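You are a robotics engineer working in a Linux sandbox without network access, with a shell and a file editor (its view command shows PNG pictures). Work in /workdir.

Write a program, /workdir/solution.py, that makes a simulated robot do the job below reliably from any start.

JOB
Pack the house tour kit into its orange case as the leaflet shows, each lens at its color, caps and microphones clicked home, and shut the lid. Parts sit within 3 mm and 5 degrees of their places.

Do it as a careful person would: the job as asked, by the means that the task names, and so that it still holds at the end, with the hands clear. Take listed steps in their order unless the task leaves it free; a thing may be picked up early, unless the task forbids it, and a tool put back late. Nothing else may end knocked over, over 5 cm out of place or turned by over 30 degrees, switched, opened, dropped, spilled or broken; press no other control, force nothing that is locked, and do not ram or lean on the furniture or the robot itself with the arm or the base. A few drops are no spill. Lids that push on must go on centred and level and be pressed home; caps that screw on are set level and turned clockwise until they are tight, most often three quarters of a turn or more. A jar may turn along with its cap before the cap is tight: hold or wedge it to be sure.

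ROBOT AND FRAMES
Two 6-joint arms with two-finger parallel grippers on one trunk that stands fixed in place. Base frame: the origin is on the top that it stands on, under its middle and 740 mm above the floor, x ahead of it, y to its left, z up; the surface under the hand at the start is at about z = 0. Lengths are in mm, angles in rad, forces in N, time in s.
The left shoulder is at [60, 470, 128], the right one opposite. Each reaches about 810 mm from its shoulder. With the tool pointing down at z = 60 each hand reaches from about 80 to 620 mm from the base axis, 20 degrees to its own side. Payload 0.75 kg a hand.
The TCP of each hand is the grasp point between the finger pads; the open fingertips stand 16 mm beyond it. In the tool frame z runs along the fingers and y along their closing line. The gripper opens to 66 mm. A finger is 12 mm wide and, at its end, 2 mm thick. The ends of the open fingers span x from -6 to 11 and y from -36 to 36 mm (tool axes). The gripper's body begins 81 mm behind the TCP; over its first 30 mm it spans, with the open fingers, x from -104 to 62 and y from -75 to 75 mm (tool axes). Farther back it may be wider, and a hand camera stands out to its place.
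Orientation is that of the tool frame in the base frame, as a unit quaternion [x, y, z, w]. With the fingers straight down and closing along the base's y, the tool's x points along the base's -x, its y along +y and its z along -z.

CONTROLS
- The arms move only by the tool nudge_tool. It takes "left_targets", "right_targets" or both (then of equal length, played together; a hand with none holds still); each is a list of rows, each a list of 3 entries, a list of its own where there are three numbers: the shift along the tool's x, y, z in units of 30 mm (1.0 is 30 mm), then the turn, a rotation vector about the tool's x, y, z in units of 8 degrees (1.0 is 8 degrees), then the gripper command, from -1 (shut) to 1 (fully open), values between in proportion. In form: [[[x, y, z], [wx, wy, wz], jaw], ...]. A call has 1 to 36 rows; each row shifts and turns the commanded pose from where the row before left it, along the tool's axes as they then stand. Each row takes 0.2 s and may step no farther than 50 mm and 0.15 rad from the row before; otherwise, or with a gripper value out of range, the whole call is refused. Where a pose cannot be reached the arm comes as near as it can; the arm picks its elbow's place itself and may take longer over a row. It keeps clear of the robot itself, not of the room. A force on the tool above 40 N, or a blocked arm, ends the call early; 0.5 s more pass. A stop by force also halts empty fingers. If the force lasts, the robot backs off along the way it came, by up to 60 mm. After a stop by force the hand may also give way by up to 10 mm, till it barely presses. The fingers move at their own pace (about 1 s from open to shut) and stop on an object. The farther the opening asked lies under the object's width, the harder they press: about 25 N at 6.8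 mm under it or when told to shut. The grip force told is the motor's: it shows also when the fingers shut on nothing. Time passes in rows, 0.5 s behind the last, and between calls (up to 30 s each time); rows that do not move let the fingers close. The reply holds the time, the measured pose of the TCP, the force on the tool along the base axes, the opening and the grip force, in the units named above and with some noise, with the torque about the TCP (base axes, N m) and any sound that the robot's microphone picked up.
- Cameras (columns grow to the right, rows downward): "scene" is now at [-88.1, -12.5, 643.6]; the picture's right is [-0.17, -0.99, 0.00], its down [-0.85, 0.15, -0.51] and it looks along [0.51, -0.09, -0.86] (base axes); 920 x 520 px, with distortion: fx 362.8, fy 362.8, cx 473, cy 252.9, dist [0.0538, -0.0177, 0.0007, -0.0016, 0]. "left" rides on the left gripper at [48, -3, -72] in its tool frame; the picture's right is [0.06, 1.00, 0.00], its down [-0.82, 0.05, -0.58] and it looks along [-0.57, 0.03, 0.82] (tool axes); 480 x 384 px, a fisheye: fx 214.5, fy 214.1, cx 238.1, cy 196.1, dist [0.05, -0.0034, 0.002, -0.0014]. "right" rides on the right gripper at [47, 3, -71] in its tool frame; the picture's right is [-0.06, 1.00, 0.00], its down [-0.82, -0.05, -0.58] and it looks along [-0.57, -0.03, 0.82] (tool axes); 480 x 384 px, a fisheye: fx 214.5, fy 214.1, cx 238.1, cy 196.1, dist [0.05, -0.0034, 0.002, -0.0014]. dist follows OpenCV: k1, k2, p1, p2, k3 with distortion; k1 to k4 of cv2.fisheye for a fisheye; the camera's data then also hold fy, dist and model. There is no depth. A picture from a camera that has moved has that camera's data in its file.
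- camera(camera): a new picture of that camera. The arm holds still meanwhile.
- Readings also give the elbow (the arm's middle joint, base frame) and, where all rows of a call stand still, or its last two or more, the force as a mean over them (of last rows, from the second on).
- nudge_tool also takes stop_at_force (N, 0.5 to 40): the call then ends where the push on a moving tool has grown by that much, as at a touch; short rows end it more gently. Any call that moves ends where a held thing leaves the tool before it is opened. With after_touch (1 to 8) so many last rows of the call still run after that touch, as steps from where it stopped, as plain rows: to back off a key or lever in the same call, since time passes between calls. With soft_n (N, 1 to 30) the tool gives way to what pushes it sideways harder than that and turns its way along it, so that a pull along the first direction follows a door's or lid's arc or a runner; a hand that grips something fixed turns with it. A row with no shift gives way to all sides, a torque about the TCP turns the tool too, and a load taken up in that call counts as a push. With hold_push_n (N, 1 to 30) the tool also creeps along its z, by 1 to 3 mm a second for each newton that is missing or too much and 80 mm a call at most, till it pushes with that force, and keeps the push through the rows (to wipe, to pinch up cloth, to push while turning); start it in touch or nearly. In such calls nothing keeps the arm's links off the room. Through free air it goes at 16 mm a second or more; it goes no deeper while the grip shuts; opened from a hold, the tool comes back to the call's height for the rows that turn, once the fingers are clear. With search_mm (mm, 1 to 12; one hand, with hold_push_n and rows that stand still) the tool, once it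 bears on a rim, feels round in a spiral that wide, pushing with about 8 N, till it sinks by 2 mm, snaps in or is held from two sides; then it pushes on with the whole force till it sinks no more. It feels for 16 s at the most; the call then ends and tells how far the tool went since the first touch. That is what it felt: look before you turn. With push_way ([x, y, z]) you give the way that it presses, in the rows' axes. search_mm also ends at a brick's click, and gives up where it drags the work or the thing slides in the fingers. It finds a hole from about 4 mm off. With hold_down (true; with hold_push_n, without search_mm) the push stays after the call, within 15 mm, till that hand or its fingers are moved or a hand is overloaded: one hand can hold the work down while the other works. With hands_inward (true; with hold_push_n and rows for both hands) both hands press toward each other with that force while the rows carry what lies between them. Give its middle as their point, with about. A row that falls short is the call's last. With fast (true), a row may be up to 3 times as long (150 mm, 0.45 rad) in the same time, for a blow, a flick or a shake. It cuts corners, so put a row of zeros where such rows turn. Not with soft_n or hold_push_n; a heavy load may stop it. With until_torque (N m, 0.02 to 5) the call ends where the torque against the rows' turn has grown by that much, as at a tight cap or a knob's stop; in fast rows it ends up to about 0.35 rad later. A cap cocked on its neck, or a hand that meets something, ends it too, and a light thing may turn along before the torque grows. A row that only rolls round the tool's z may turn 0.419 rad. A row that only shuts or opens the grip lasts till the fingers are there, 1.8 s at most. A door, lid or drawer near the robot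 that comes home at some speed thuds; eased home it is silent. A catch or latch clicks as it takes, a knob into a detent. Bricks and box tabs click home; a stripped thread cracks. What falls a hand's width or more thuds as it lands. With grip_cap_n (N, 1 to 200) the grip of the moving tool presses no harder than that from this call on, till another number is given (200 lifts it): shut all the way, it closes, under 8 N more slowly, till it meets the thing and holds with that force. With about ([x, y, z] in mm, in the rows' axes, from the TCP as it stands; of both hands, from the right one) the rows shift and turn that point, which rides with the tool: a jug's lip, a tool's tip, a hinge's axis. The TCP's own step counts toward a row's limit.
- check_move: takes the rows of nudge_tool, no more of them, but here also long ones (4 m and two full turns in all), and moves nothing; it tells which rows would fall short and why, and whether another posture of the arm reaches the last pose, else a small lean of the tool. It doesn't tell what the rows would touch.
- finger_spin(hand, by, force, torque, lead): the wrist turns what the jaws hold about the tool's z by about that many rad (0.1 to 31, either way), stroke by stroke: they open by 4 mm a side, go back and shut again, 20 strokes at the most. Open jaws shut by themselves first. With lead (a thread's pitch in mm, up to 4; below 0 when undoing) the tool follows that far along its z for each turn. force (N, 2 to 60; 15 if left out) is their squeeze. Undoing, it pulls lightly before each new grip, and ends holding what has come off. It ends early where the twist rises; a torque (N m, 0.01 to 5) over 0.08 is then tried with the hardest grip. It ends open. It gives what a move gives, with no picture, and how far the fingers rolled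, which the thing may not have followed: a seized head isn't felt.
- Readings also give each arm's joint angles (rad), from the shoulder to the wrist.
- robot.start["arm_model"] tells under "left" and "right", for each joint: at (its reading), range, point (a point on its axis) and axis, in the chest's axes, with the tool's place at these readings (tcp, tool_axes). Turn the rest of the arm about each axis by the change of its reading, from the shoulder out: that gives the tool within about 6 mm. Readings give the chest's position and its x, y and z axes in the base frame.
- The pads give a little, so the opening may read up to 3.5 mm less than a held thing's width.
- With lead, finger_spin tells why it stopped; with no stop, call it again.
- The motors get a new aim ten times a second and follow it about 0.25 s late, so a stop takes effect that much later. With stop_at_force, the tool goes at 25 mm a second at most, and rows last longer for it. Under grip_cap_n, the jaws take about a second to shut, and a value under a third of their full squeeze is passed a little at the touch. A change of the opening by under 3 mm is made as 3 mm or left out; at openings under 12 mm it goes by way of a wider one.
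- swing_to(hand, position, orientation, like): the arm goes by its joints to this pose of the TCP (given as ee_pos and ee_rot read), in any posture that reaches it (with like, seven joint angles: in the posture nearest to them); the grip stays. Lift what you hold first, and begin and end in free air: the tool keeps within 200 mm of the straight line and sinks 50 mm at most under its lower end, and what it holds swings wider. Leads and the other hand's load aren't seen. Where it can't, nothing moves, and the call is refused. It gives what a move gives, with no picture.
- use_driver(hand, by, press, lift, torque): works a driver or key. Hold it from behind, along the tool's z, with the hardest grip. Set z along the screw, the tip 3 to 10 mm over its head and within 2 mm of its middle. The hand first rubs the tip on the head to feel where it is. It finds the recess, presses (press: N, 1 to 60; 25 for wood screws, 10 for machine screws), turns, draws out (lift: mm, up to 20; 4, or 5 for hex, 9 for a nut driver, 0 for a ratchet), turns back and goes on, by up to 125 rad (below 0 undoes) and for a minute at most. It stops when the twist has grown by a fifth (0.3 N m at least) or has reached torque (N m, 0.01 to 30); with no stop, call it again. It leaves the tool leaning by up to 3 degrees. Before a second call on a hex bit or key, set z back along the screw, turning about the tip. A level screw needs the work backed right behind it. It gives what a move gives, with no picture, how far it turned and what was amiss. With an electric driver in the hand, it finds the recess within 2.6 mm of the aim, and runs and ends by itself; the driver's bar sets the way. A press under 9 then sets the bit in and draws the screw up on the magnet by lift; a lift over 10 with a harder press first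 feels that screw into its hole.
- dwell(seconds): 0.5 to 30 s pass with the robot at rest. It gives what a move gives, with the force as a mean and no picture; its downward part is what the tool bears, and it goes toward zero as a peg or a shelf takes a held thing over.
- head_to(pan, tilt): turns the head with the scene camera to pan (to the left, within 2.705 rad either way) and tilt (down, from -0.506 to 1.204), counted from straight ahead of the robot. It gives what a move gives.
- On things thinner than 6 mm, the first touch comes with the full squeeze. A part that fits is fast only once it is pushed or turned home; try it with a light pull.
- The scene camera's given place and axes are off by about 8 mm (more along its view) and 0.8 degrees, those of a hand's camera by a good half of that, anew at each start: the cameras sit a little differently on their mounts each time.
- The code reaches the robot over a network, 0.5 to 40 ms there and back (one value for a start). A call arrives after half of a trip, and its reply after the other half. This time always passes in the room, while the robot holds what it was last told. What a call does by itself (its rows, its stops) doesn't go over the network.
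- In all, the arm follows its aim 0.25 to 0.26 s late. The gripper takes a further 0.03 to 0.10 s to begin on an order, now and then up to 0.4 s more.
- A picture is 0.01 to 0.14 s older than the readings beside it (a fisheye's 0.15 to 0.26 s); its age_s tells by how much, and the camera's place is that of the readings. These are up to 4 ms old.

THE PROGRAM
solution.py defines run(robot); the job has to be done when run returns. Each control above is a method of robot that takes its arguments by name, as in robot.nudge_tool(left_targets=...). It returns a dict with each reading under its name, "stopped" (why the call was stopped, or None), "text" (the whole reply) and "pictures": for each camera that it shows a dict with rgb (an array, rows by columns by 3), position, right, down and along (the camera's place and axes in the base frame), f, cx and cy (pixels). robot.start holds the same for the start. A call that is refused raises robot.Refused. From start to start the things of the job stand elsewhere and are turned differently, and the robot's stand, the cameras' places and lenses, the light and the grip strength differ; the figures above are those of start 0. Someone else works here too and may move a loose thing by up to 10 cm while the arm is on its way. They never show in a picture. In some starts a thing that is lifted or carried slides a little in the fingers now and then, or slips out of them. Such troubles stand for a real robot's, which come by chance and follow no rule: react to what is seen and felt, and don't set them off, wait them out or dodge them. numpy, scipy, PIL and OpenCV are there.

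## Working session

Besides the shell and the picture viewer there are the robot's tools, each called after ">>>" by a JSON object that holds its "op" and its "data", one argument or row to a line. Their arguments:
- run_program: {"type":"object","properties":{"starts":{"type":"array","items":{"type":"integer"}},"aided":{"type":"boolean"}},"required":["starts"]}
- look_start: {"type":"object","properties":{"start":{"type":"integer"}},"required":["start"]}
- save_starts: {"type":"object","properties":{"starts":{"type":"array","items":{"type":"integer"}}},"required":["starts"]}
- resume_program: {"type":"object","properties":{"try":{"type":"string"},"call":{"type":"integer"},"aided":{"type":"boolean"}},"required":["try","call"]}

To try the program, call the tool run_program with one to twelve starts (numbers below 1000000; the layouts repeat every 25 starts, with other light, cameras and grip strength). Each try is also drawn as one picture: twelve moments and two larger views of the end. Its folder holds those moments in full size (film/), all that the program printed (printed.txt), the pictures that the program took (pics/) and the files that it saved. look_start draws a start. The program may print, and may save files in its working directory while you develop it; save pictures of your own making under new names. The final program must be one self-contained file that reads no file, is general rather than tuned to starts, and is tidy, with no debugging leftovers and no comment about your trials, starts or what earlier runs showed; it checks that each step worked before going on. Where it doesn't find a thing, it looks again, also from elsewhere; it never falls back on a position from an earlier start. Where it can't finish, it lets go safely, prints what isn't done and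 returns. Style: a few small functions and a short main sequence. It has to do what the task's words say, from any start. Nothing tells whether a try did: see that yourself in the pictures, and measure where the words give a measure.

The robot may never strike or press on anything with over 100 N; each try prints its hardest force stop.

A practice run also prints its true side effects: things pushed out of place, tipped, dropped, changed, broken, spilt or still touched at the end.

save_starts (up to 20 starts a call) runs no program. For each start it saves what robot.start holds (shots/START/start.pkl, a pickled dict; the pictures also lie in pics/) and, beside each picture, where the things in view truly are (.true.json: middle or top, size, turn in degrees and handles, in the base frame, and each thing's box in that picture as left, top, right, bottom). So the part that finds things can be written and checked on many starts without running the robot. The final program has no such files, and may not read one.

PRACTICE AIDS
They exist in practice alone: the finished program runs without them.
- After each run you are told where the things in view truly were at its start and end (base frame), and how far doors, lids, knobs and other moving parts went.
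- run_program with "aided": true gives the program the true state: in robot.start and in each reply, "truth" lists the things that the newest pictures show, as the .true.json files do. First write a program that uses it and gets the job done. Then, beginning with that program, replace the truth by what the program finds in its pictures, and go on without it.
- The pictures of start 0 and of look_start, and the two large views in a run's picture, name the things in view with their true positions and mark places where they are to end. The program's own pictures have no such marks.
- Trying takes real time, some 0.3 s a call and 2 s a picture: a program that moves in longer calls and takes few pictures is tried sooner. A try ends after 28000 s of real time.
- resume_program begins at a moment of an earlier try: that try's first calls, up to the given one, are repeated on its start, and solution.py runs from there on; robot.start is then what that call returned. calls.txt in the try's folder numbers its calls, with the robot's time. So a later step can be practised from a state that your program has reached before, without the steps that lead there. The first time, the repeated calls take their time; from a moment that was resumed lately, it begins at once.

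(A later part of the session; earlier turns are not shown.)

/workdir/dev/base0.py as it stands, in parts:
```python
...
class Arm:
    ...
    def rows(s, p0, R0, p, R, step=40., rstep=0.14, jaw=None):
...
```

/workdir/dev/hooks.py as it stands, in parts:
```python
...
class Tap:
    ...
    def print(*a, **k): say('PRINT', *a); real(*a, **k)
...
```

>>> {"op": "run_program", "data": {
  "starts": [327,331,334,336,338,339,340,341,343,345,346,347]
}}

```text
start 327: the program ran to its end; ended at 1155 s after 776 calls; force stops 0; side effects: none; picture: runs/033_start327/film.png
truly, at the start (base frame, mm): orange kit case middle [284.0, 29.0, 18.0], turned -111.0 degrees; blue lens middle [148.0, 247.0, 17.0], turned 83.0 degrees; green lens middle [124.0, 320.0, 15.0], turned -80.0 degrees; red lens middle [230.0, 246.0, 21.0], turned -144.0 degrees; microphone charger middle [35.0, -102.0, 13.0], turned -2.0 degrees; camera battery middle [399.0, -184.0, 20.0], turned -149.0 degrees; camera battery middle [303.0, -188.0, 20.0], turned 71.0 degrees; video light middle [360.0, -361.0, 21.0], turned 22.0 degrees; tour camera middle [511.0, -314.0, 21.0], turned -95.0 degrees; folded tripod middle [430.0, 314.0, 14.0], turned -77.0 degrees; lens cap middle [348.0, 255.0, 6.0], turned -86.0 degrees; lens cap middle [338.0, 318.0, 6.0], turned 96.0 degrees; lens cap middle [408.0, 418.0, 6.0], turned -166.0 degrees; clip microphone middle [265.0, -246.0, 7.0], turned 136.0 degrees; clip microphone middle [173.0, -303.0, 7.0], turned -8.0 degrees; kit case lid middle [413.0, -21.0, 122.0], turned to 105.0 degrees (shut 0.0, open 105.0)
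truly, at the end (base frame, mm): orange kit case middle [283.0, 29.0, 18.0], turned -111.0 degrees; microphone charger middle [208.0, -32.0, 33.0], turned -111.0 degrees; camera battery middle [308.0, 79.0, 31.0], turned -112.0 degrees; camera battery middle [326.0, 126.0, 31.0], turned 68.0 degrees; video light middle [283.0, 5.0, 31.0], turned -111.0 degrees; tour camera middle [293.0, -77.0, 31.0], turned -111.0 degrees; folded tripod middle [354.0, 67.0, 34.0], turned -111.0 degrees; lens cap middle [237.0, 42.0, 50.0], turned -77.0 degrees; lens cap middle [258.0, 93.0, 50.0], turned 60.0 degrees; lens cap middle [277.0, 144.0, 50.0], turned 157.0 degrees; clip microphone middle [201.0, -50.0, 46.0], turned -111.0 degrees; clip microphone middle [215.0, -14.0, 46.0], turned -112.0 degrees; leaflet middle [609.0, 386.0, 133.0], turned -91.0 degrees
truly, parts that move: kit case lid turns from 0 (shut) to 105 (open) degrees: 105 at the start, -0 to 105 on the way, -0 at the end

start 331: the program ran to its end; ended at 1030 s after 682 calls; force stops 0; side effects: none; picture: runs/033_start331/film.png
truly, at the start (base frame, mm): orange kit case middle [320.0, 40.0, 18.0], turned -90.0 degrees; blue lens middle [140.0, 321.0, 17.0], turned -12.0 degrees; green lens middle [222.0, 443.0, 15.0], turned 0.0 degrees; red lens middle [148.0, 131.0, 21.0], turned 111.0 degrees; microphone charger middle [195.0, -196.0, 13.0], turned -11.0 degrees; camera battery middle [549.0, -284.0, 20.0], turned -85.0 degrees; camera battery middle [462.0, -145.0, 20.0], turned -81.0 degrees; video light middle [376.0, -168.0, 21.0], turned -118.0 degrees; tour camera middle [425.0, -276.0, 21.0], turned 80.0 degrees; folded tripod middle [432.0, 306.0, 14.0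], turned 87.0 degrees; lens cap middle [204.0, 267.0, 6.0], turned -92.0 degrees; lens cap middle [342.0, 266.0, 6.0], turned -164.0 degrees; lens cap middle [321.0, 368.0, 6.0], turned -78.0 degrees; clip microphone middle [279.0, -331.0, 7.0], turned -6.0 degrees; clip microphone middle [226.0, -391.0, 7.0], turned 179.0 degrees; kit case lid middle [459.0, 40.0, 122.0], turned to 105.0 degrees (shut 0.0, open 105.0)
truly, at the end (base frame, mm): orange kit case middle [320.0, 40.0, 18.0], turned -90.0 degrees; blue lens middle [273.0, 145.0, 35.0], turned -42.0 degrees; microphone charger middle [272.0, -44.0, 33.0], turned 90.0 degrees; camera battery middle [325.0, 145.0, 31.0], turned 90.0 degrees; camera battery middle [324.0, 96.0, 31.0], turned -90.0 degrees; video light middle [329.0, 19.0, 31.0], turned -90.0 degrees; tour camera middle [368.0, -54.0, 31.0], turned -90.0 degrees; folded tripod middle [373.0, 100.0, 34.0], turned -90.0 degrees; lens cap middle [272.0, 89.0, 50.0], turned -92.0 degrees; lens cap middle [272.0, 34.0, 50.0], turned 166.0 degrees; lens cap middle [273.0, 145.0, 50.0], turned -123.0 degrees; clip microphone middle [272.0, -63.0, 46.0], turned -90.0 degrees; clip microphone middle [272.0, -25.0, 46.0], turned -90.0 degrees; leaflet middle [589.0, 362.0, 133.0], turned -82.0 degrees
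truly, parts that move: kit case lid turns from 0 (shut) to 105 (open) degrees: 105 at the start, -0 to 105 on the way, -0 at the end
Setback: the tripod is not where it was seen.
Setback: the grip missed the lid's tab.

start 334: the program ran to its end; ended at 1224 s after 808 calls; force stops 0; side effects: none; picture: runs/033_start334/film.png
truly, at the start (base frame, mm): orange kit case middle [306.0, -45.0, 18.0], turned -83.0 degrees; blue lens middle [183.0, 218.0, 17.0], turned -2.0 degrees; green lens middle [132.0, 175.0, 15.0], turned -5.0 degrees; red lens middle [101.0, 87.0, 21.0], turned -71.0 degrees; microphone charger middle [304.0, -287.0, 13.0], turned -39.0 degrees; camera battery middle [526.0, -423.0, 20.0], turned 166.0 degrees; camera battery middle [132.0, -105.0, 20.0], turned 63.0 degrees; video light middle [376.0, -382.0, 21.0], turned -25.0 degrees; folded tripod middle [54.0, 291.0, 14.0], turned -176.0 degrees; lens cap middle [343.0, 166.0, 6.0], turned 115.0 degrees; lens cap middle [272.0, 177.0, 6.0], turned 84.0 degrees; lens cap middle [277.0, 355.0, 6.0], turned -91.0 degrees; clip microphone middle [207.0, -359.0, 7.0], turned -145.0 degrees; clip microphone middle [271.0, -521.0, 7.0], turned 8.0 degrees; kit case lid middle [444.0, -28.0, 122.0], turned to 105.0 degrees (shut 0.0, open 105.0); leaflet middle [547.0, 290.0, 133.0], turned -94.0 degrees
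truly, at the end (base frame, mm): orange kit case middle [260.0, -54.0, 18.0], turned -74.0 degrees; blue lens middle [185.0, 32.0, 35.0], turned 72.0 degrees; microphone charger middle [238.0, -149.0, 33.0], turned 106.0 degrees; camera battery middle [234.0, 48.0, 31.0], turned -74.0 degrees; camera battery middle [249.0, 0.0, 31.0], turned 106.0 degrees; video light middle [274.0, -73.0, 31.0], turned -74.0 degrees; tour camera middle [333.0, -132.0, 31.0], turned -74.0 degrees; folded tripod middle [294.0, 18.0, 34.0], turned -74.0 degrees; lens cap middle [185.0, 32.0, 50.0], turned 70.0 degrees; lens cap middle [216.0, -73.0, 50.0], turned -96.0 degrees; lens cap middle [201.0, -20.0, 50.0], turned -47.0 degrees; leaflet middle [547.0, 290.0, 133.0], turned -94.0 degrees
truly, parts that move: kit case lid turns from 0 (shut) to 105 (open) degrees: 105 at the start, -0 to 105 on the way, -0 at the end
Setback: the tripod is not where it was seen.
Setback: the light does not go in.

start 336: the program ran to its end; ended at 927 s after 621 calls; force stops 0; side effects: none; picture: runs/033_start336/film.png
truly, at the start (base frame, mm): orange kit case middle [352.0, 58.0, 18.0], turned -93.0 degrees; blue lens middle [140.0, 295.0, 17.0], turned -82.0 degrees; green lens middle [227.0, 388.0, 15.0], turned 31.0 degrees; red lens middle [117.0, 226.0, 21.0], turned 138.0 degrees; microphone charger middle [135.0, -49.0, 13.0], turned 40.0 degrees; camera battery middle [322.0, -355.0, 20.0], turned 63.0 degrees; camera battery middle [248.0, -173.0, 20.0], turned 176.0 degrees; video light middle [369.0, -171.0, 21.0], turned -44.0 degrees; tour camera middle [534.0, -232.0, 21.0], turned 52.0 degrees; folded tripod middle [403.0, 363.0, 14.0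], turned 86.0 degrees; lens cap middle [198.0, 214.0, 6.0], turned -178.0 degrees; lens cap middle [236.0, 326.0, 6.0], turned -77.0 degrees; lens cap middle [305.0, 458.0, 6.0], turned 177.0 degrees; clip microphone middle [148.0, -185.0, 7.0], turned 104.0 degrees; clip microphone middle [80.0, -302.0, 7.0], turned -51.0 degrees; leaflet middle [577.0, 376.0, 133.0], turned -91.0 degrees
truly, at the end (base frame, mm): orange kit case middle [351.0, 58.0, 18.0], turned -94.0 degrees; leaflet middle [577.0, 376.0, 133.0], turned -91.0 degrees
truly, parts that move: kit case lid turns from 0 (shut) to 105 (open) degrees: 105 at the start, -0 to 105 on the way, -0 at the end

start 338: the program ran to its end; ended at 940 s after 623 calls; force stops 0; side effects: none; picture: runs/033_start338/film.png
truly, at the start (base frame, mm): orange kit case middle [245.0, -51.0, 18.0], turned -92.0 degrees; blue lens middle [137.0, 193.0, 17.0], turned -146.0 degrees; green lens middle [79.0, 308.0, 15.0], turned 2.0 degrees; red lens middle [147.0, 295.0, 21.0], turned 19.0 degrees; microphone charger middle [224.0, -510.0, 13.0], turned -23.0 degrees; camera battery middle [97.0, -147.0, 20.0], turned 121.0 degrees; camera battery middle [186.0, -274.0, 20.0], turned -116.0 degrees; video light middle [354.0, -333.0, 21.0], turned -38.0 degrees; tour camera middle [272.0, -291.0, 21.0], turned 131.0 degrees; folded tripod middle [327.0, 237.0, 14.0], turned 94.0 degrees; lens cap middle [261.0, 189.0, 6.0], turned -46.0 degrees; lens cap middle [223.0, 279.0, 6.0], turned -30.0 degrees; lens cap middle [226.0, 348.0, 6.0], turned 90.0 degrees; clip microphone middle [-36.0, -253.0, 7.0], turned 174.0 degrees; clip microphone middle [183.0, -430.0, 7.0],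 turned -163.0 degrees; kit case lid middle [384.0, -56.0, 122.0], turned to 105.0 degrees (shut 0.0, open 105.0)
truly, at the end (base frame, mm): orange kit case middle [256.0, -66.0, 18.0], turned -86.0 degrees; blue lens middle [202.0, 37.0, 35.0], turned -143.0 degrees; camera battery middle [253.0, 40.0, 31.0], turned 94.0 degrees; camera battery middle [257.0, -10.0, 31.0], turned -86.0 degrees; video light middle [266.0, -87.0, 31.0], turned -87.0 degrees; tour camera middle [310.0, -158.0, 31.0], turned -86.0 degrees; folded tripod middle [304.0, -2.0, 34.0], turned -86.0 degrees; lens cap middle [202.0, 37.0, 50.0], turned 32.0 degrees; lens cap middle [209.0, -73.0, 50.0], turned 32.0 degrees; lens cap middle [205.0, -18.0, 50.0], turned 138.0 degrees; leaflet middle [471.0, 309.0, 133.0], turned -92.0 degrees
truly, parts that move: kit case lid turns from 0 (shut) to 105 (open) degrees: 105 at the start, -0 to 105 on the way, -0 at the end

start 339: the program ran to its end; ended at 1127 s after 700 calls; force stops 0; side effects: none; picture: runs/033_start339/film.png
truly, at the start (base frame, mm): orange kit case middle [324.0, -15.0, 18.0], turned -99.0 degrees; blue lens middle [175.0, 286.0, 17.0], turned 108.0 degrees; green lens middle [255.0, 307.0, 15.0], turned 162.0 degrees; red lens middle [276.0, 187.0, 21.0], turned 116.0 degrees; microphone charger middle [430.0, -341.0, 13.0], turned 171.0 degrees; camera battery middle [140.0, -31.0, 20.0], turned -53.0 degrees; camera battery middle [349.0, -418.0, 20.0], turned -171.0 degrees; tour camera middle [265.0, -311.0, 21.0], turned -25.0 degrees; folded tripod middle [248.0, 430.0, 14.0], turned 16.0 degrees; lens cap middle [393.0, 196.0, 6.0], turned -66.0 degrees; lens cap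 middle [325.0, 263.0, 6.0], turned -12.0 degrees; lens cap middle [348.0, 393.0, 6.0], turned -122.0 degrees; clip microphone middle [118.0, -213.0, 7.0], turned 142.0 degrees; clip microphone middle [182.0, -428.0, 7.0], turned -6.0 degrees; kit case lid middle [461.0, -36.0, 122.0], turned to 105.0 degrees (shut 0.0, open 105.0); leaflet middle [565.0, 271.0, 133.0], turned -94.0 degrees
truly, at the end (base frame, mm): orange kit case middle [324.0, -15.0, 18.0], turned -99.0 degrees; blue lens middle [293.0, 96.0, 35.0], turned 114.0 degrees; red lens middle [276.0, -13.0, 31.0], turned 107.0 degrees; microphone charger middle [264.0, -91.0, 33.0], turned -99.0 degrees; camera battery middle [344.0, 89.0, 31.0], turned -99.0 degrees; camera battery middle [336.0, 39.0, 31.0], turned -99.0 degrees; video light middle [328.0, -39.0, 31.0], turned -99.0 degrees; tour camera middle [356.0, -116.0, 31.0], turned -99.0 degrees; folded tripod middle [384.0, 36.0, 34.0], turned -99.0 degrees; lens cap middle [285.0, 41.0, 50.0], turned -105.0 degrees; lens cap middle [276.0, -13.0, 50.0], turned -36.0 degrees; lens cap middle [293.0, 96.0, 50.0], turned -161.0 degrees; clip microphone middle [261.0, -110.0, 46.0], turned 81.0 degrees; leaflet middle [565.0, 271.0, 133.0], turned -94.0 degrees
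truly, parts that move: kit case lid turns from 0 (shut) to 105 (open) degrees: 105 at the start, 0 to 105 on the way, 0.1 at the end

start 340: the program ran to its end; ended at 1136 s after 698 calls; force stops 0; side effects: none; picture: runs/033_start340/film.png
truly, at the start (base frame, mm): orange kit case middle [360.0, 3.0, 18.0], turned -87.0 degrees; blue lens middle [228.0, 226.0, 17.0], turned -61.0 degrees; green lens middle [211.0, 394.0, 15.0], turned -61.0 degrees; red lens middle [98.0, 187.0, 21.0], turned -107.0 degrees; microphone charger middle [273.0, -447.0, 13.0], turned -177.0 degrees; camera battery middle [524.0, -235.0, 20.0], turned -47.0 degrees; camera battery middle [524.0, -104.0, 20.0], turned -104.0 degrees; video light middle [330.0, -217.0, 21.0], turned 44.0 degrees; tour camera middle [356.0, -317.0, 21.0], turned 49.0 degrees; folded tripod middle [434.0, 352.0, 14.0], turned 11.0 degrees; lens cap middle [422.0, 193.0, 6.0], turned -114.0 degrees; lens cap middle [329.0, 287.0, 6.0], turned 167.0 degrees; lens cap middle [339.0, 477.0, 6.0], turned 7.0 degrees; clip microphone middle [208.0, -227.0, 7.0], turned 31.0 degrees; clip microphone middle [177.0, -161.0, 7.0], turned 175.0 degrees; leaflet middle [613.0, 338.0, 133.0], turned -89.0 degrees
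truly, at the end (base frame, mm): orange kit case middle [336.0, -2.0, 18.0], turned -77.0 degrees; blue lens middle [266.0, 89.0, 35.0], turned -62.0 degrees; red lens middle [290.0, -18.0, 31.0], turned -154.0 degrees; camera battery middle [316.0, 102.0, 31.0], turned -77.0 degrees; camera battery middle [327.0, 53.0, 31.0], turned -77.0 degrees; video light middle [349.0, -22.0, 31.0], turned -78.0 degrees; tour camera middle [403.0, -84.0, 31.0], turned -78.0 degrees; folded tripod middle [373.0, 69.0, 34.0], turned -77.0 degrees; lens cap middle [266.0, 89.0, 50.0], turned 139.0 degrees; lens cap middle [278.0, 35.0, 50.0], turned 135.0 degrees; lens cap middle [290.0, -18.0, 50.0], turned -54.0 degrees; clip microphone middle [313.0, -114.0, 46.0], turned 103.0 degrees; leaflet middle [613.0, 338.0, 133.0], turned -89.0 degrees
truly, parts that move: kit case lid turns from 0 (shut) to 105 (open) degrees: 105 at the start, -0 to 105 on the way, -0 at the end

start 341: the program ran to its end; ended at 1490 s after 920 calls; force stops 0; side effects: none; picture: runs/033_start341/film.png
truly, at the start (base frame, mm): orange kit case middle [305.0, -116.0, 18.0], turned -68.0 degrees; blue lens middle [20.0, 163.0, 17.0], turned -150.0 degrees; green lens middle [180.0, 220.0, 15.0], turned -142.0 degrees; red lens middle [176.0, 151.0, 21.0], turned -88.0 degrees; microphone charger middle [228.0, -550.0, 13.0], turned 56.0 degrees; camera battery middle [419.0, -414.0, 20.0], turned 15.0 degrees; camera battery middle [365.0, -312.0, 20.0], turned -128.0 degrees; video light middle [282.0, -339.0, 21.0], turned -155.0 degrees; tour camera middle [28.0, -105.0, 21.0], turned -101.0 degrees; folded tripod middle [364.0, 189.0, 14.0], turned 89.0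 degrees; lens cap middle [254.0, 102.0, 6.0], turned 0.0 degrees; lens cap middle [302.0, 236.0, 6.0], turned -77.0 degrees; lens cap middle [174.0, 316.0, 6.0], turned -32.0 degrees; clip microphone middle [138.0, -364.0, 7.0], turned -153.0 degrees; clip microphone middle [193.0, -368.0, 7.0], turned -99.0 degrees; kit case lid middle [433.0, -63.0, 122.0], turned to 105.0 degrees (shut 0.0, open 105.0)
truly, at the end (base frame, mm): orange kit case middle [305.0, -116.0, 18.0], turned -68.0 degrees; blue lens middle [221.0, -37.0, 35.0], turned -99.0 degrees; red lens middle [263.0, -138.0, 31.0], turned -99.0 degrees; microphone charger middle [293.0, -212.0, 33.0], turned 112.0 degrees; camera battery middle [288.0, -64.0, 31.0], turned 112.0 degrees; camera battery middle [269.0, -16.0, 31.0], turned -68.0 degrees; video light middle [321.0, -132.0, 31.0], turned -68.0 degrees; folded tripod middle [330.0, -40.0, 34.0], turned -68.0 degrees; lens cap middle [242.0, -88.0, 50.0], turned -170.0 degrees; lens cap middle [221.0, -37.0, 50.0], turned 49.0 degrees; clip microphone middle [286.0, -195.0, 46.0], turned 112.0 degrees; clip microphone middle [300.0, -230.0, 46.0], turned -68.0 degrees; leaflet middle [564.0, 330.0, 133.0], turned -90.0 degrees; kit case lid middle [303.0, -116.0, 58.0], turned to -0.0 degrees (shut 0.0, open 105.0)
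truly, parts that move: kit case lid turns from 0 (shut) to 105 (open) degrees: 105 at the start, -0 to 105 on the way, -0 at the end
Setback: the left arm does not get to its goal.
Setback: the cap is not where it was seen.
Setback: the cap does not sit in its place.
Setback: the grip missed the cap.
Setback: the right arm was stopped: stopped in row 3 (right hand): the held thing left the tool; the commanded pose is now the measured one.

start 343: the program ran to its end; ended at 1038 s after 707 calls; force stops 0; side effects: none; picture: runs/033_start343/film.png
truly, at the start (base frame, mm): orange kit case middle [351.0, -35.0, 18.0], turned -95.0 degrees; blue lens middle [190.0, 285.0, 17.0], turned 144.0 degrees; green lens middle [322.0, 384.0, 15.0], turned -74.0 degrees; red lens middle [138.0, 107.0, 21.0], turned -22.0 degrees; microphone charger middle [187.0, -60.0, 13.0], turned -46.0 degrees; camera battery middle [316.0, -223.0, 20.0], turned -32.0 degrees; camera battery middle [212.0, -202.0, 20.0], turned -1.0 degrees; video light middle [175.0, -373.0, 21.0], turned -150.0 degrees; tour camera middle [489.0, -313.0, 21.0], turned -113.0 degrees; folded tripod middle [463.0, 363.0, 14.0], turned -88.0 degrees; lens cap middle [258.0, 181.0, 6.0], turned -102.0 degrees; lens cap middle [384.0, 157.0, 6.0], turned 48.0 degrees; lens cap middle [292.0, 308.0, 6.0], turned -67.0 degrees; clip microphone middle [282.0, -302.0, 7.0], turned -42.0 degrees; clip microphone middle [339.0, -296.0, 7.0], turned 162.0 degrees; kit case lid middle [489.0, -47.0, 122.0], turned to 105.0 degrees (shut 0.0, open 105.0)
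truly, at the end (base frame, mm): orange kit case middle [350.0, -35.0, 18.0], turned -95.0 degrees; red lens middle [302.0, -37.0, 31.0], turned 64.0 degrees; microphone charger middle [296.0, -115.0, 33.0], turned 85.0 degrees; video light middle [357.0, -57.0, 31.0], turned -95.0 degrees; tour camera middle [390.0, -134.0, 31.0], turned -95.0 degrees; lens cap middle [302.0, -37.0, 50.0], turned 73.0 degrees; clip microphone middle [294.0, -134.0, 46.0], turned -94.0 degrees; leaflet middle [603.0, 374.0, 133.0], turned -89.0 degrees
truly, parts that move: kit case lid turns from 0 (shut) to 105 (open) degrees: 105 at the start, -0 to 105 on the way, -0 at the end

start 345: the program ran to its end; ended at 1223 s after 761 calls; force stops 0; side effects: none; picture: runs/033_start345/film.png
truly, at the start (base frame, mm): orange kit case middle [329.0, 35.0, 18.0], turned -92.0 degrees; blue lens middle [267.0, 339.0, 17.0], turned 11.0 degrees; green lens middle [168.0, 353.0, 15.0], turned 169.0 degrees; red lens middle [282.0, 226.0, 21.0], turned -58.0 degrees; microphone charger middle [148.0, -72.0, 13.0], turned 115.0 degrees; camera battery middle [289.0, -245.0, 20.0], turned 21.0 degrees; video light middle [362.0, -176.0, 21.0], turned -12.0 degrees; folded tripod middle [110.0, 54.0, 14.0], turned -98.0 degrees; lens cap middle [399.0, 234.0, 6.0], turned -138.0 degrees; lens cap middle [362.0, 303.0, 6.0], turned 92.0 degrees; lens cap middle [389.0, 467.0, 6.0], turned -20.0 degrees; clip microphone middle [118.0, -211.0, 7.0], turned 86.0 degrees; clip microphone middle [270.0, -406.0, 7.0], turned -142.0 degrees; kit case lid middle [468.0, 30.0, 122.0], turned to 105.0 degrees (shut 0.0, open 105.0); leaflet middle [584.0, 413.0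, 133.0], turned -92.0 degrees
truly, at the end (base frame, mm): orange kit case middle [299.0, -112.0, 18.0], turned -103.0 degrees; green lens middle [264.0, -54.0, 37.0], turned -114.0 degrees; red lens middle [251.0, -107.0, 31.0], turned 66.0 degrees; microphone charger middle [233.0, -184.0, 33.0], turned -103.0 degrees; video light middle [301.0, -136.0, 31.0], turned -104.0 degrees; lens cap middle [251.0, -107.0, 50.0], turned 151.0 degrees; lens cap middle [264.0, -54.0, 50.0], turned 108.0 degrees; clip microphone middle [229.0, -202.0, 46.0], turned -103.0 degrees; leaflet middle [584.0, 413.0, 133.0], turned -92.0 degrees
truly, parts that move: kit case lid turns from 0 (shut) to 105 (open) degrees: 105 at the start, -0 to 105 on the way, -0 at the end
Setback: no hand can get at the battery.
Setback: no hand can get at the battery.

start 346: the program ran to its end; ended at 1111 s after 708 calls; force stops 0; side effects: none; picture: runs/033_start346/film.png
truly, at the start (base frame, mm): orange kit case middle [243.0, -3.0, 18.0], turned -78.0 degrees; blue lens middle [195.0, 273.0, 17.0], turned -128.0 degrees; green lens middle [62.0, 311.0, 15.0], turned 10.0 degrees; red lens middle [172.0, 197.0, 21.0], turned 86.0 degrees; microphone charger middle [366.0, -264.0, 13.0], turned -99.0 degrees; camera battery middle [421.0, -322.0, 20.0], turned -67.0 degrees; camera battery middle [299.0, -190.0, 20.0], turned 144.0 degrees; video light middle [185.0, -222.0, 21.0], turned 100.0 degrees; tour camera middle [359.0, -451.0, 21.0], turned -136.0 degrees; folded tripod middle [383.0, 235.0, 14.0], turned -71.0 degrees; lens cap middle [298.0, 197.0, 6.0], turned 59.0 degrees; lens cap middle [302.0, 297.0, 6.0], turned 144.0 degrees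; lens cap middle [293.0, 452.0, 6.0], turned 11.0 degrees; clip microphone middle [56.0, -242.0, 7.0], turned -65.0 degrees; clip microphone middle [298.0, -302.0, 7.0], turned -12.0 degrees; kit case lid middle [379.0, 25.0, 122.0], turned to 105.0 degrees (shut 0.0, open 105.0)
truly, at the end (base frame, mm): orange kit case middle [298.0, 34.0, 18.0], turned -54.0 degrees; blue lens middle [197.0, 90.0, 35.0], turned -28.0 degrees; microphone charger middle [308.0, -63.0, 33.0], turned -54.0 degrees; camera battery middle [268.0, 80.0, 31.0], turned -54.0 degrees; camera battery middle [239.0, 120.0, 31.0], turned -54.0 degrees; video light middle [317.0, 21.0, 31.0], turned -53.0 degrees; tour camera middle [392.0, -16.0, 31.0], turned -54.0 degrees; folded tripod middle [304.0, 112.0, 34.0], turned -54.0 degrees; lens cap middle [261.0, 1.0, 50.0], turned -72.0 degrees; lens cap middle [197.0, 90.0, 50.0], turned -133.0 degrees; lens cap middle [230.0, 45.0, 50.0], turned 62.0 degrees; clip microphone middle [297.0, -48.0, 46.0], turned -54.0 degrees; clip microphone middle [319.0, -79.0, 46.0], turned -54.0 degrees; leaflet middle [536.0, 318.0, 133.0], turned -90.0 degrees
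truly, parts that move: kit case lid turns from 0 (shut) to 105 (open) degrees: 105 at the start, -0 to 105 on the way, -0 at the end
Setback: the left arm was stopped: stopped in row 5 (left hand): the held thing left the tool; the commanded pose is now the measured one.

start 347: the program ran to its end; ended at 1317 s after 799 calls; force stops 0; side effects: none; picture: runs/033_start347/film.png
truly, at the start (base frame, mm): orange kit case middle [235.0, -56.0, 18.0], turned 10.0 degrees; blue lens middle [134.0, 193.0, 17.0], turned 179.0 degrees; green lens middle [367.0, 374.0, 15.0], turned 118.0 degrees; red lens middle [200.0, 171.0, 21.0], turned -88.0 degrees; microphone charger middle [511.0, -190.0, 13.0], turned 143.0 degrees; camera battery middle [238.0, -499.0, 20.0], turned -132.0 degrees; camera battery middle [48.0, -294.0, 20.0], turned 110.0 degrees; video light middle [486.0, -402.0, 21.0], turned -57.0 degrees; tour camera middle [337.0, -248.0, 21.0], turned 75.0 degrees; folded tripod middle [361.0, 209.0, 14.0], turned 85.0 degrees; lens cap middle [206.0, 98.0, 6.0], turned -98.0 degrees; lens cap middle [302.0, 122.0, 6.0], turned -76.0 degrees; lens cap middle [227.0, 257.0, 6.0], turned -59.0 degrees; clip microphone middle [77.0, -232.0, 7.0], turned -62.0 degrees; clip microphone middle [106.0, -349.0, 7.0], turned -8.0 degrees; kit case lid middle [210.0, 81.0, 122.0], turned to 105.0 degrees (shut 0.0, open 105.0)
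truly, at the end (base frame, mm): orange kit case middle [300.0, -156.0, 18.0], turned 32.0 degrees; lens cap middle [330.0, -193.0, 50.0], turned -14.0 degrees; leaflet middle [546.0, 291.0, 133.0], turned -90.0 degrees; kit case lid middle [301.0, -157.0, 58.0], turned to -0.0 degrees (shut 0.0, open 105.0)
truly, parts that move: kit case lid turns from 0 (shut) to 105 (open) degrees: 105 at the start, -0 to 105 on the way, -0 at the end
```

```bash
cd /workdir; md5sum solution.py; ls runs/033_start336; ls runs/033_start336/pics | tail -8; ls runs/033_start336/film; for r in runs/033_*; do echo "== $r snaps $(grep -c -i snap $r/calls.txt) clicks $(grep -c -i click $r/calls.txt)"; cat $r/printed.txt; done; tail -5 runs/033_start336/calls.txt | cut -c1-300; cat dev/lastlook.py
```

```text
2271393e21e2580637addb1c0dd3995e  solution.py
calls.txt
film
film.png
pics
printed.txt
solution.py
607_right.json
607_right.png
616_right.json
616_right.png
618_right.json
618_right.png
639_left.json
639_left.png
00_0s.png
01_33s.png
02_65s.png
03_121s.png
04_175s.png
05_225s.png
06_314s.png
07_391s.png
08_537s.png
09_741s.png
10_824s.png
11_927s.png
== runs/033_start327 snaps 0 clicks 0
== runs/033_start331 snaps 0 clicks 0
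Setback: the tripod is not where it was seen.
Setback: the grip missed the lid's tab.
== runs/033_start334 snaps 0 clicks 0
Setback: the tripod is not where it was seen.
Setback: the light does not go in.
== runs/033_start336 snaps 0 clicks 0
== runs/033_start338 snaps 0 clicks 0
== runs/033_start339 snaps 0 clicks 0
== runs/033_start340 snaps 0 clicks 0
== runs/033_start341 snaps 0 clicks 0
Setback: the left arm does not get to its goal.
Setback: the cap is not where it was seen.
Setback: the cap does not sit in its place.
Setback: the grip missed the cap.
Setback: the right arm was stopped: stopped in row 3 (right hand): the held thing left the tool; the commanded pose is now the measured one.
== runs/033_start343 snaps 0 clicks 0
== runs/033_start345 snaps 0 clicks 0
Setback: no hand can get at the battery.
Setback: no hand can get at the battery.
== runs/033_start346 snaps 0 clicks 0
Setback: the left arm was stopped: stopped in row 5 (left hand): the held thing left the tool; the commanded pose is now the measured one.
== runs/033_start347 snaps 0 clicks 0
617 918.3 s nudge_tool
618 919.0 s nudge_tool
619 919.7 s nudge_tool
620 922.0 s nudge_tool
621 926.9 s nudge_tool
exec(open('/workdir/dev/all.py').read())
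import gc
def top(l,z=50):
    p=pic_of(l); C=l['state']['case']; xs,ys=np.arange(-145,145,.8),np.arange(95,-95,-.8)
    P=np.stack(np.broadcast_arrays(xs[None],ys[:,None],z),-1); W=apply(C,P.reshape(-1,3)); px=p.project(W).reshape(*P.shape[:2],2).astype(np.float32)
    im=cv2.remap(255*(p.rgb/255)**.75,px,None,cv2.INTER_CUBIC); open_=1-cv2.remap(p.blind,px,None,cv2.INTER_NEAREST,borderValue=1)
    steep=unit(p.eye-W)[:,2].reshape(P.shape[:2]); return im,open_*steep
ims=[]
for d in sorted(glob.glob(f'/workdir/runs/{sys.argv[1]}_*')):
    L=[l for l in load(os.path.basename(d)) if l['kind']=='pic' and l['tag'] in('see_case','sits_in')]
    out=0; 
    for rows,least in ((slice(0,140),6),(slice(140,None),13)):
        V=[top(l) for l in L if len(l['state']['filled'])>=least]; sc=np.array([v[1] for v in V]); I=np.array([v[0] for v in V]); im=np.zeros_like(I[0])
        for cols in (slice(0,190),slice(190,None)):
            im[:,cols]=I[sc[:,rows,cols].mean((1,2)).argmax()][:,cols]
        out=im if least==6 else np.vstack([out[:140],im[140:]])
    im=out.clip(0,255).astype(np.uint8).copy(); cv2.putText(im,d[-3:],(4,16),0,.6,(255,255,0),2); ims.append(im); del L; gc.collect()
show(ims,4)
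```

```bash
cd /workdir; cat > dev/endpics.py <<'EOF'
import sys,glob,cv2,numpy as np,os
# the last hand pictures of each run, before the lid goes down
runs=sys.argv[2:]; rows=[]
for r in runs:
    d=glob.glob(f'/workdir/runs/{r}*')[0]
    P=sorted([p for p in glob.glob(d+'/pics/*.png') if 'scene' not in p],key=lambda p:int(os.path.basename(p).split('_')[0]))
    tiles=[]
    for p in P[-int(sys.argv[1]):]:
        im=cv2.imread(p)[::-1,::-1].copy(); im=np.uint8(255*(im/255)**.75); im=cv2.resize(im,None,fx=.8,fy=.8,interpolation=cv2.INTER_AREA)
        cv2.putText(im,r[-3:]+' '+os.path.basename(p)[:-4],(4,16),0,.5,(0,255,255),1); tiles.append(im)
    rows.append(np.hstack(tiles))
cv2.imwrite('/workdir/v/a.png',np.vstack(rows))
EOF
python3 dev/endpics.py 5 033_start336 033_start343 033_start345 033_start347
```

```text
(no output)
```

View /workdir/v/a.png

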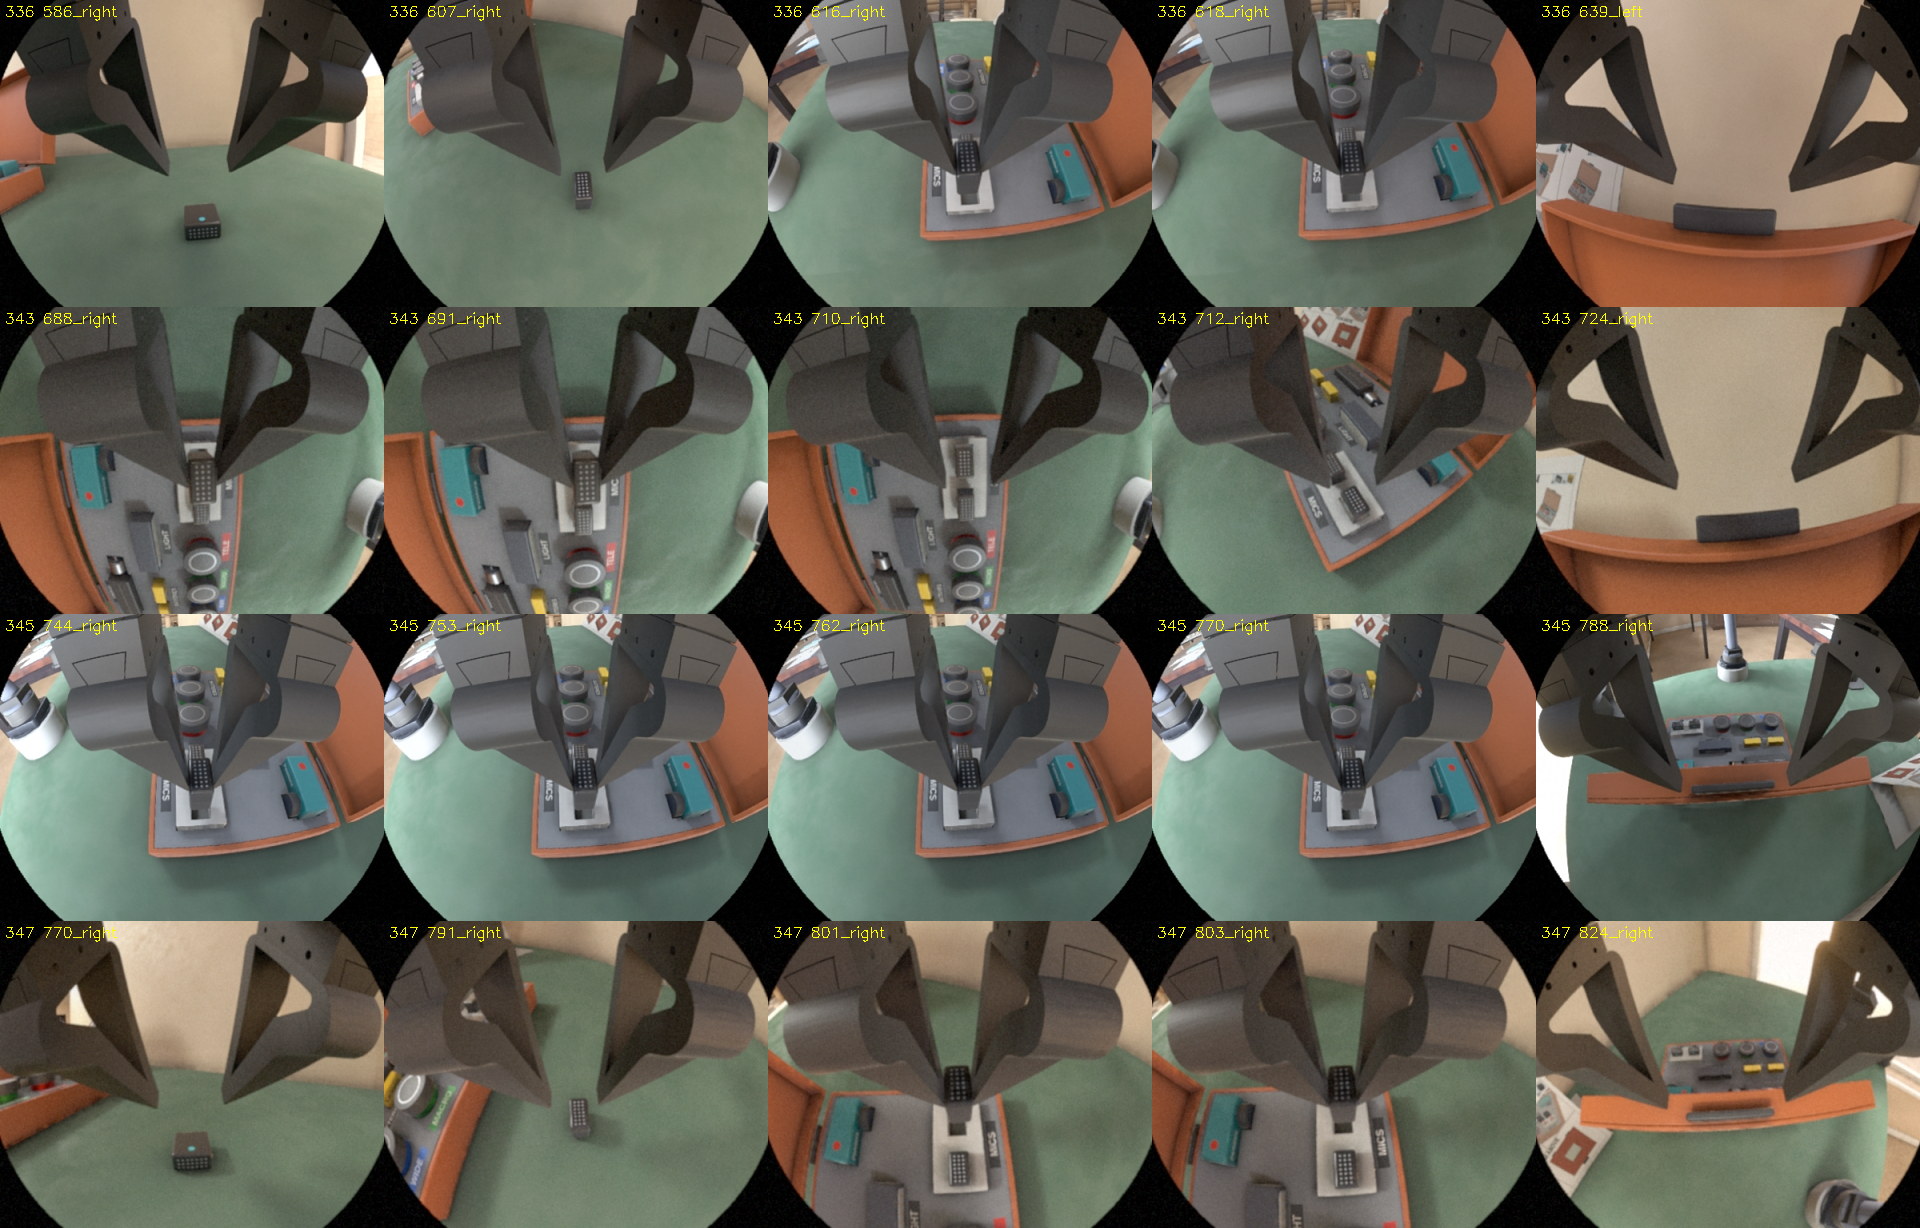

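```bash
cd /workdir; cat > dev/endcheck033.py <<'EOF'
import numpy as np
D={327:((283,29,-111),[('charger',208,-32,33,-111),('battery',308,79,31,-112),('battery',326,126,31,68),('light',283,5,31,-111),('camera',293,-77,31,-111),('tripod',354,67,34,-111),('cap',237,42,50,0),('cap',258,93,50,0),('cap',277,144,50,0),('mic',201,-50,46,-111),('mic',215,-14,46,-112)]),
331:((320,40,-90),[('blue',273,145,35,0),('charger',272,-44,33,90),('battery',325,145,31,90),('battery',324,96,31,-90),('light',329,19,31,-90),('camera',368,-54,31,-90),('tripod',373,100,34,-90),('cap',272,89,50,0),('cap',272,34,50,0),('cap',273,145,50,0),('mic',272,-63,46,-90),('mic',272,-25,46,-90)]),
334:((260,-54,-74),[('blue',185,32,35,0),('charger',238,-149,33,106),('battery',234,48,31,-74),('battery',249,0,31,106),('light',274,-73,31,-74),('camera',333,-132,31,-74),('tripod',294,18,34,-74),('cap',185,32,50,0),('cap',216,-73,50,0),('cap',201,-20,50,0)]),
338:((256,-66,-86),[('blue',202,37,35,0),('battery',253,40,31,94),('battery',257,-10,31,-86),('light',266,-87,31,-87),('camera',310,-158,31,-86),('tripod',304,-2,34,-86),('cap',202,37,50,0),('cap',209,-73,50,0),('cap',205,-18,50,0)]),
339:((324,-15,-99),[('blue',293,96,35,0),('red',276,-13,31,0),('charger',264,-91,33,-99),('battery',344,89,31,-99),('battery',336,39,31,-99),('light',328,-39,31,-99),('camera',356,-116,31,-99),('tripod',384,36,34,-99),('cap',285,41,50,0),('cap',276,-13,50,0),('cap',293,96,50,0),('mic',261,-110,46,81)]),
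340:((336,-2,-77),[('blue',266,89,35,0),('red',290,-18,31,0),('battery',316,102,31,-77),('battery',327,53,31,-77),('light',349,-22,31,-78),('camera',403,-84,31,-78),('tripod',373,69,34,-77),('cap',266,89,50,0),('cap',278,35,50,0),('cap',290,-18,50,0),('mic',313,-114,46,103)]),
341:((305,-116,-68),[('blue',221,-37,35,0),('red',263,-138,31,0),('charger',293,-212,33,112),('battery',288,-64,31,112),('battery',269,-16,31,-68),('light',321,-132,31,-68),('tripod',330,-40,34,-68),('cap',242,-88,50,0),('cap',221,-37,50,0),('mic',286,-195,46,112),('mic',300,-230,46,-68)]),
343:((350,-35,-95),[('red',302,-37,31,0),('charger',296,-115,33,85),('light',357,-57,31,-95),('camera',390,-134,31,-95),('cap',302,-37,50,0),('mic',294,-134,46,-94)]),
345:((299,-112,-103),[('green',264,-54,37,0),('red',251,-107,31,0),('charger',233,-184,33,-103),('light',301,-136,31,-104),('cap',251,-107,50,0),('cap',264,-54,50,0),('mic',229,-202,46,-103)]),
346:((298,34,-54),[('blue',197,90,35,0),('charger',308,-63,33,-54),('battery',268,80,31,-54),('battery',239,120,31,-54),('light',317,21,31,-53),('camera',392,-16,31,-54),('tripod',304,112,34,-54),('cap',261,1,50,0),('cap',197,90,50,0),('cap',230,45,50,0),('mic',297,-48,46,-54),('mic',319,-79,46,-54)]),
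347:((300,-156,32),[('cap',330,-193,50,0)])}
S=dict(tripod=([(-60,52)],34,360),camera=([(95,47.5)],31,360),light=([(22,8)],31,360),battery=([(-105,4),(-55,4)],31,180),blue=([(-105,-48)],35,0),green=([(-50,-48)],37,0),red=([(5,-48)],31,0),cap=([(-105,-48),(-50,-48),(5,-48)],50,0),charger=([(85,-48)],33,180),mic=([(66.5,-48),(103.5,-48)],46,180))
for n,((cx,cy,a),P) in D.items():
    c,s=np.cos(np.radians(a)),np.sin(np.radians(a)); e=[]
    for k,x,y,z,t in P:
        l=np.array([c*(x-cx)+s*(y-cy),-s*(x-cx)+c*(y-cy)]); spots,h,m=S[k]
        e.append((min(np.hypot(*(l-p)) for p in spots),abs(z-h),abs((t-a+m/2)%m-m/2) if m else 0))
    print(n,len(P),'parts listed; worst sideways, height, turn:',np.max(e,0).round(1))
EOF
python3 dev/endcheck033.py; python3 dev/endpics.py 5 033_start341 033_start334 033_start338 033_start340
```

```text
327 11 parts listed; worst sideways, height, turn: [2. 0. 1.]
331 12 parts listed; worst sideways, height, turn: [1.5 0.  0. ]
334 10 parts listed; worst sideways, height, turn: [1.7 0.  0. ]
338 9 parts listed; worst sideways, height, turn: [2. 0. 1.]
339 12 parts listed; worst sideways, height, turn: [1.1 0.  0. ]
340 11 parts listed; worst sideways, height, turn: [0.9 0.  1. ]
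341 11 parts listed; worst sideways, height, turn: [1.4 0.  0. ]
343 6 parts listed; worst sideways, height, turn: [1.3 0.  1. ]
345 7 parts listed; worst sideways, height, turn: [1.6 0.  1. ]
346 12 parts listed; worst sideways, height, turn: [1.5 0.  1. ]
347 1 parts listed; worst sideways, height, turn: [1.1 0.  0. ]
```

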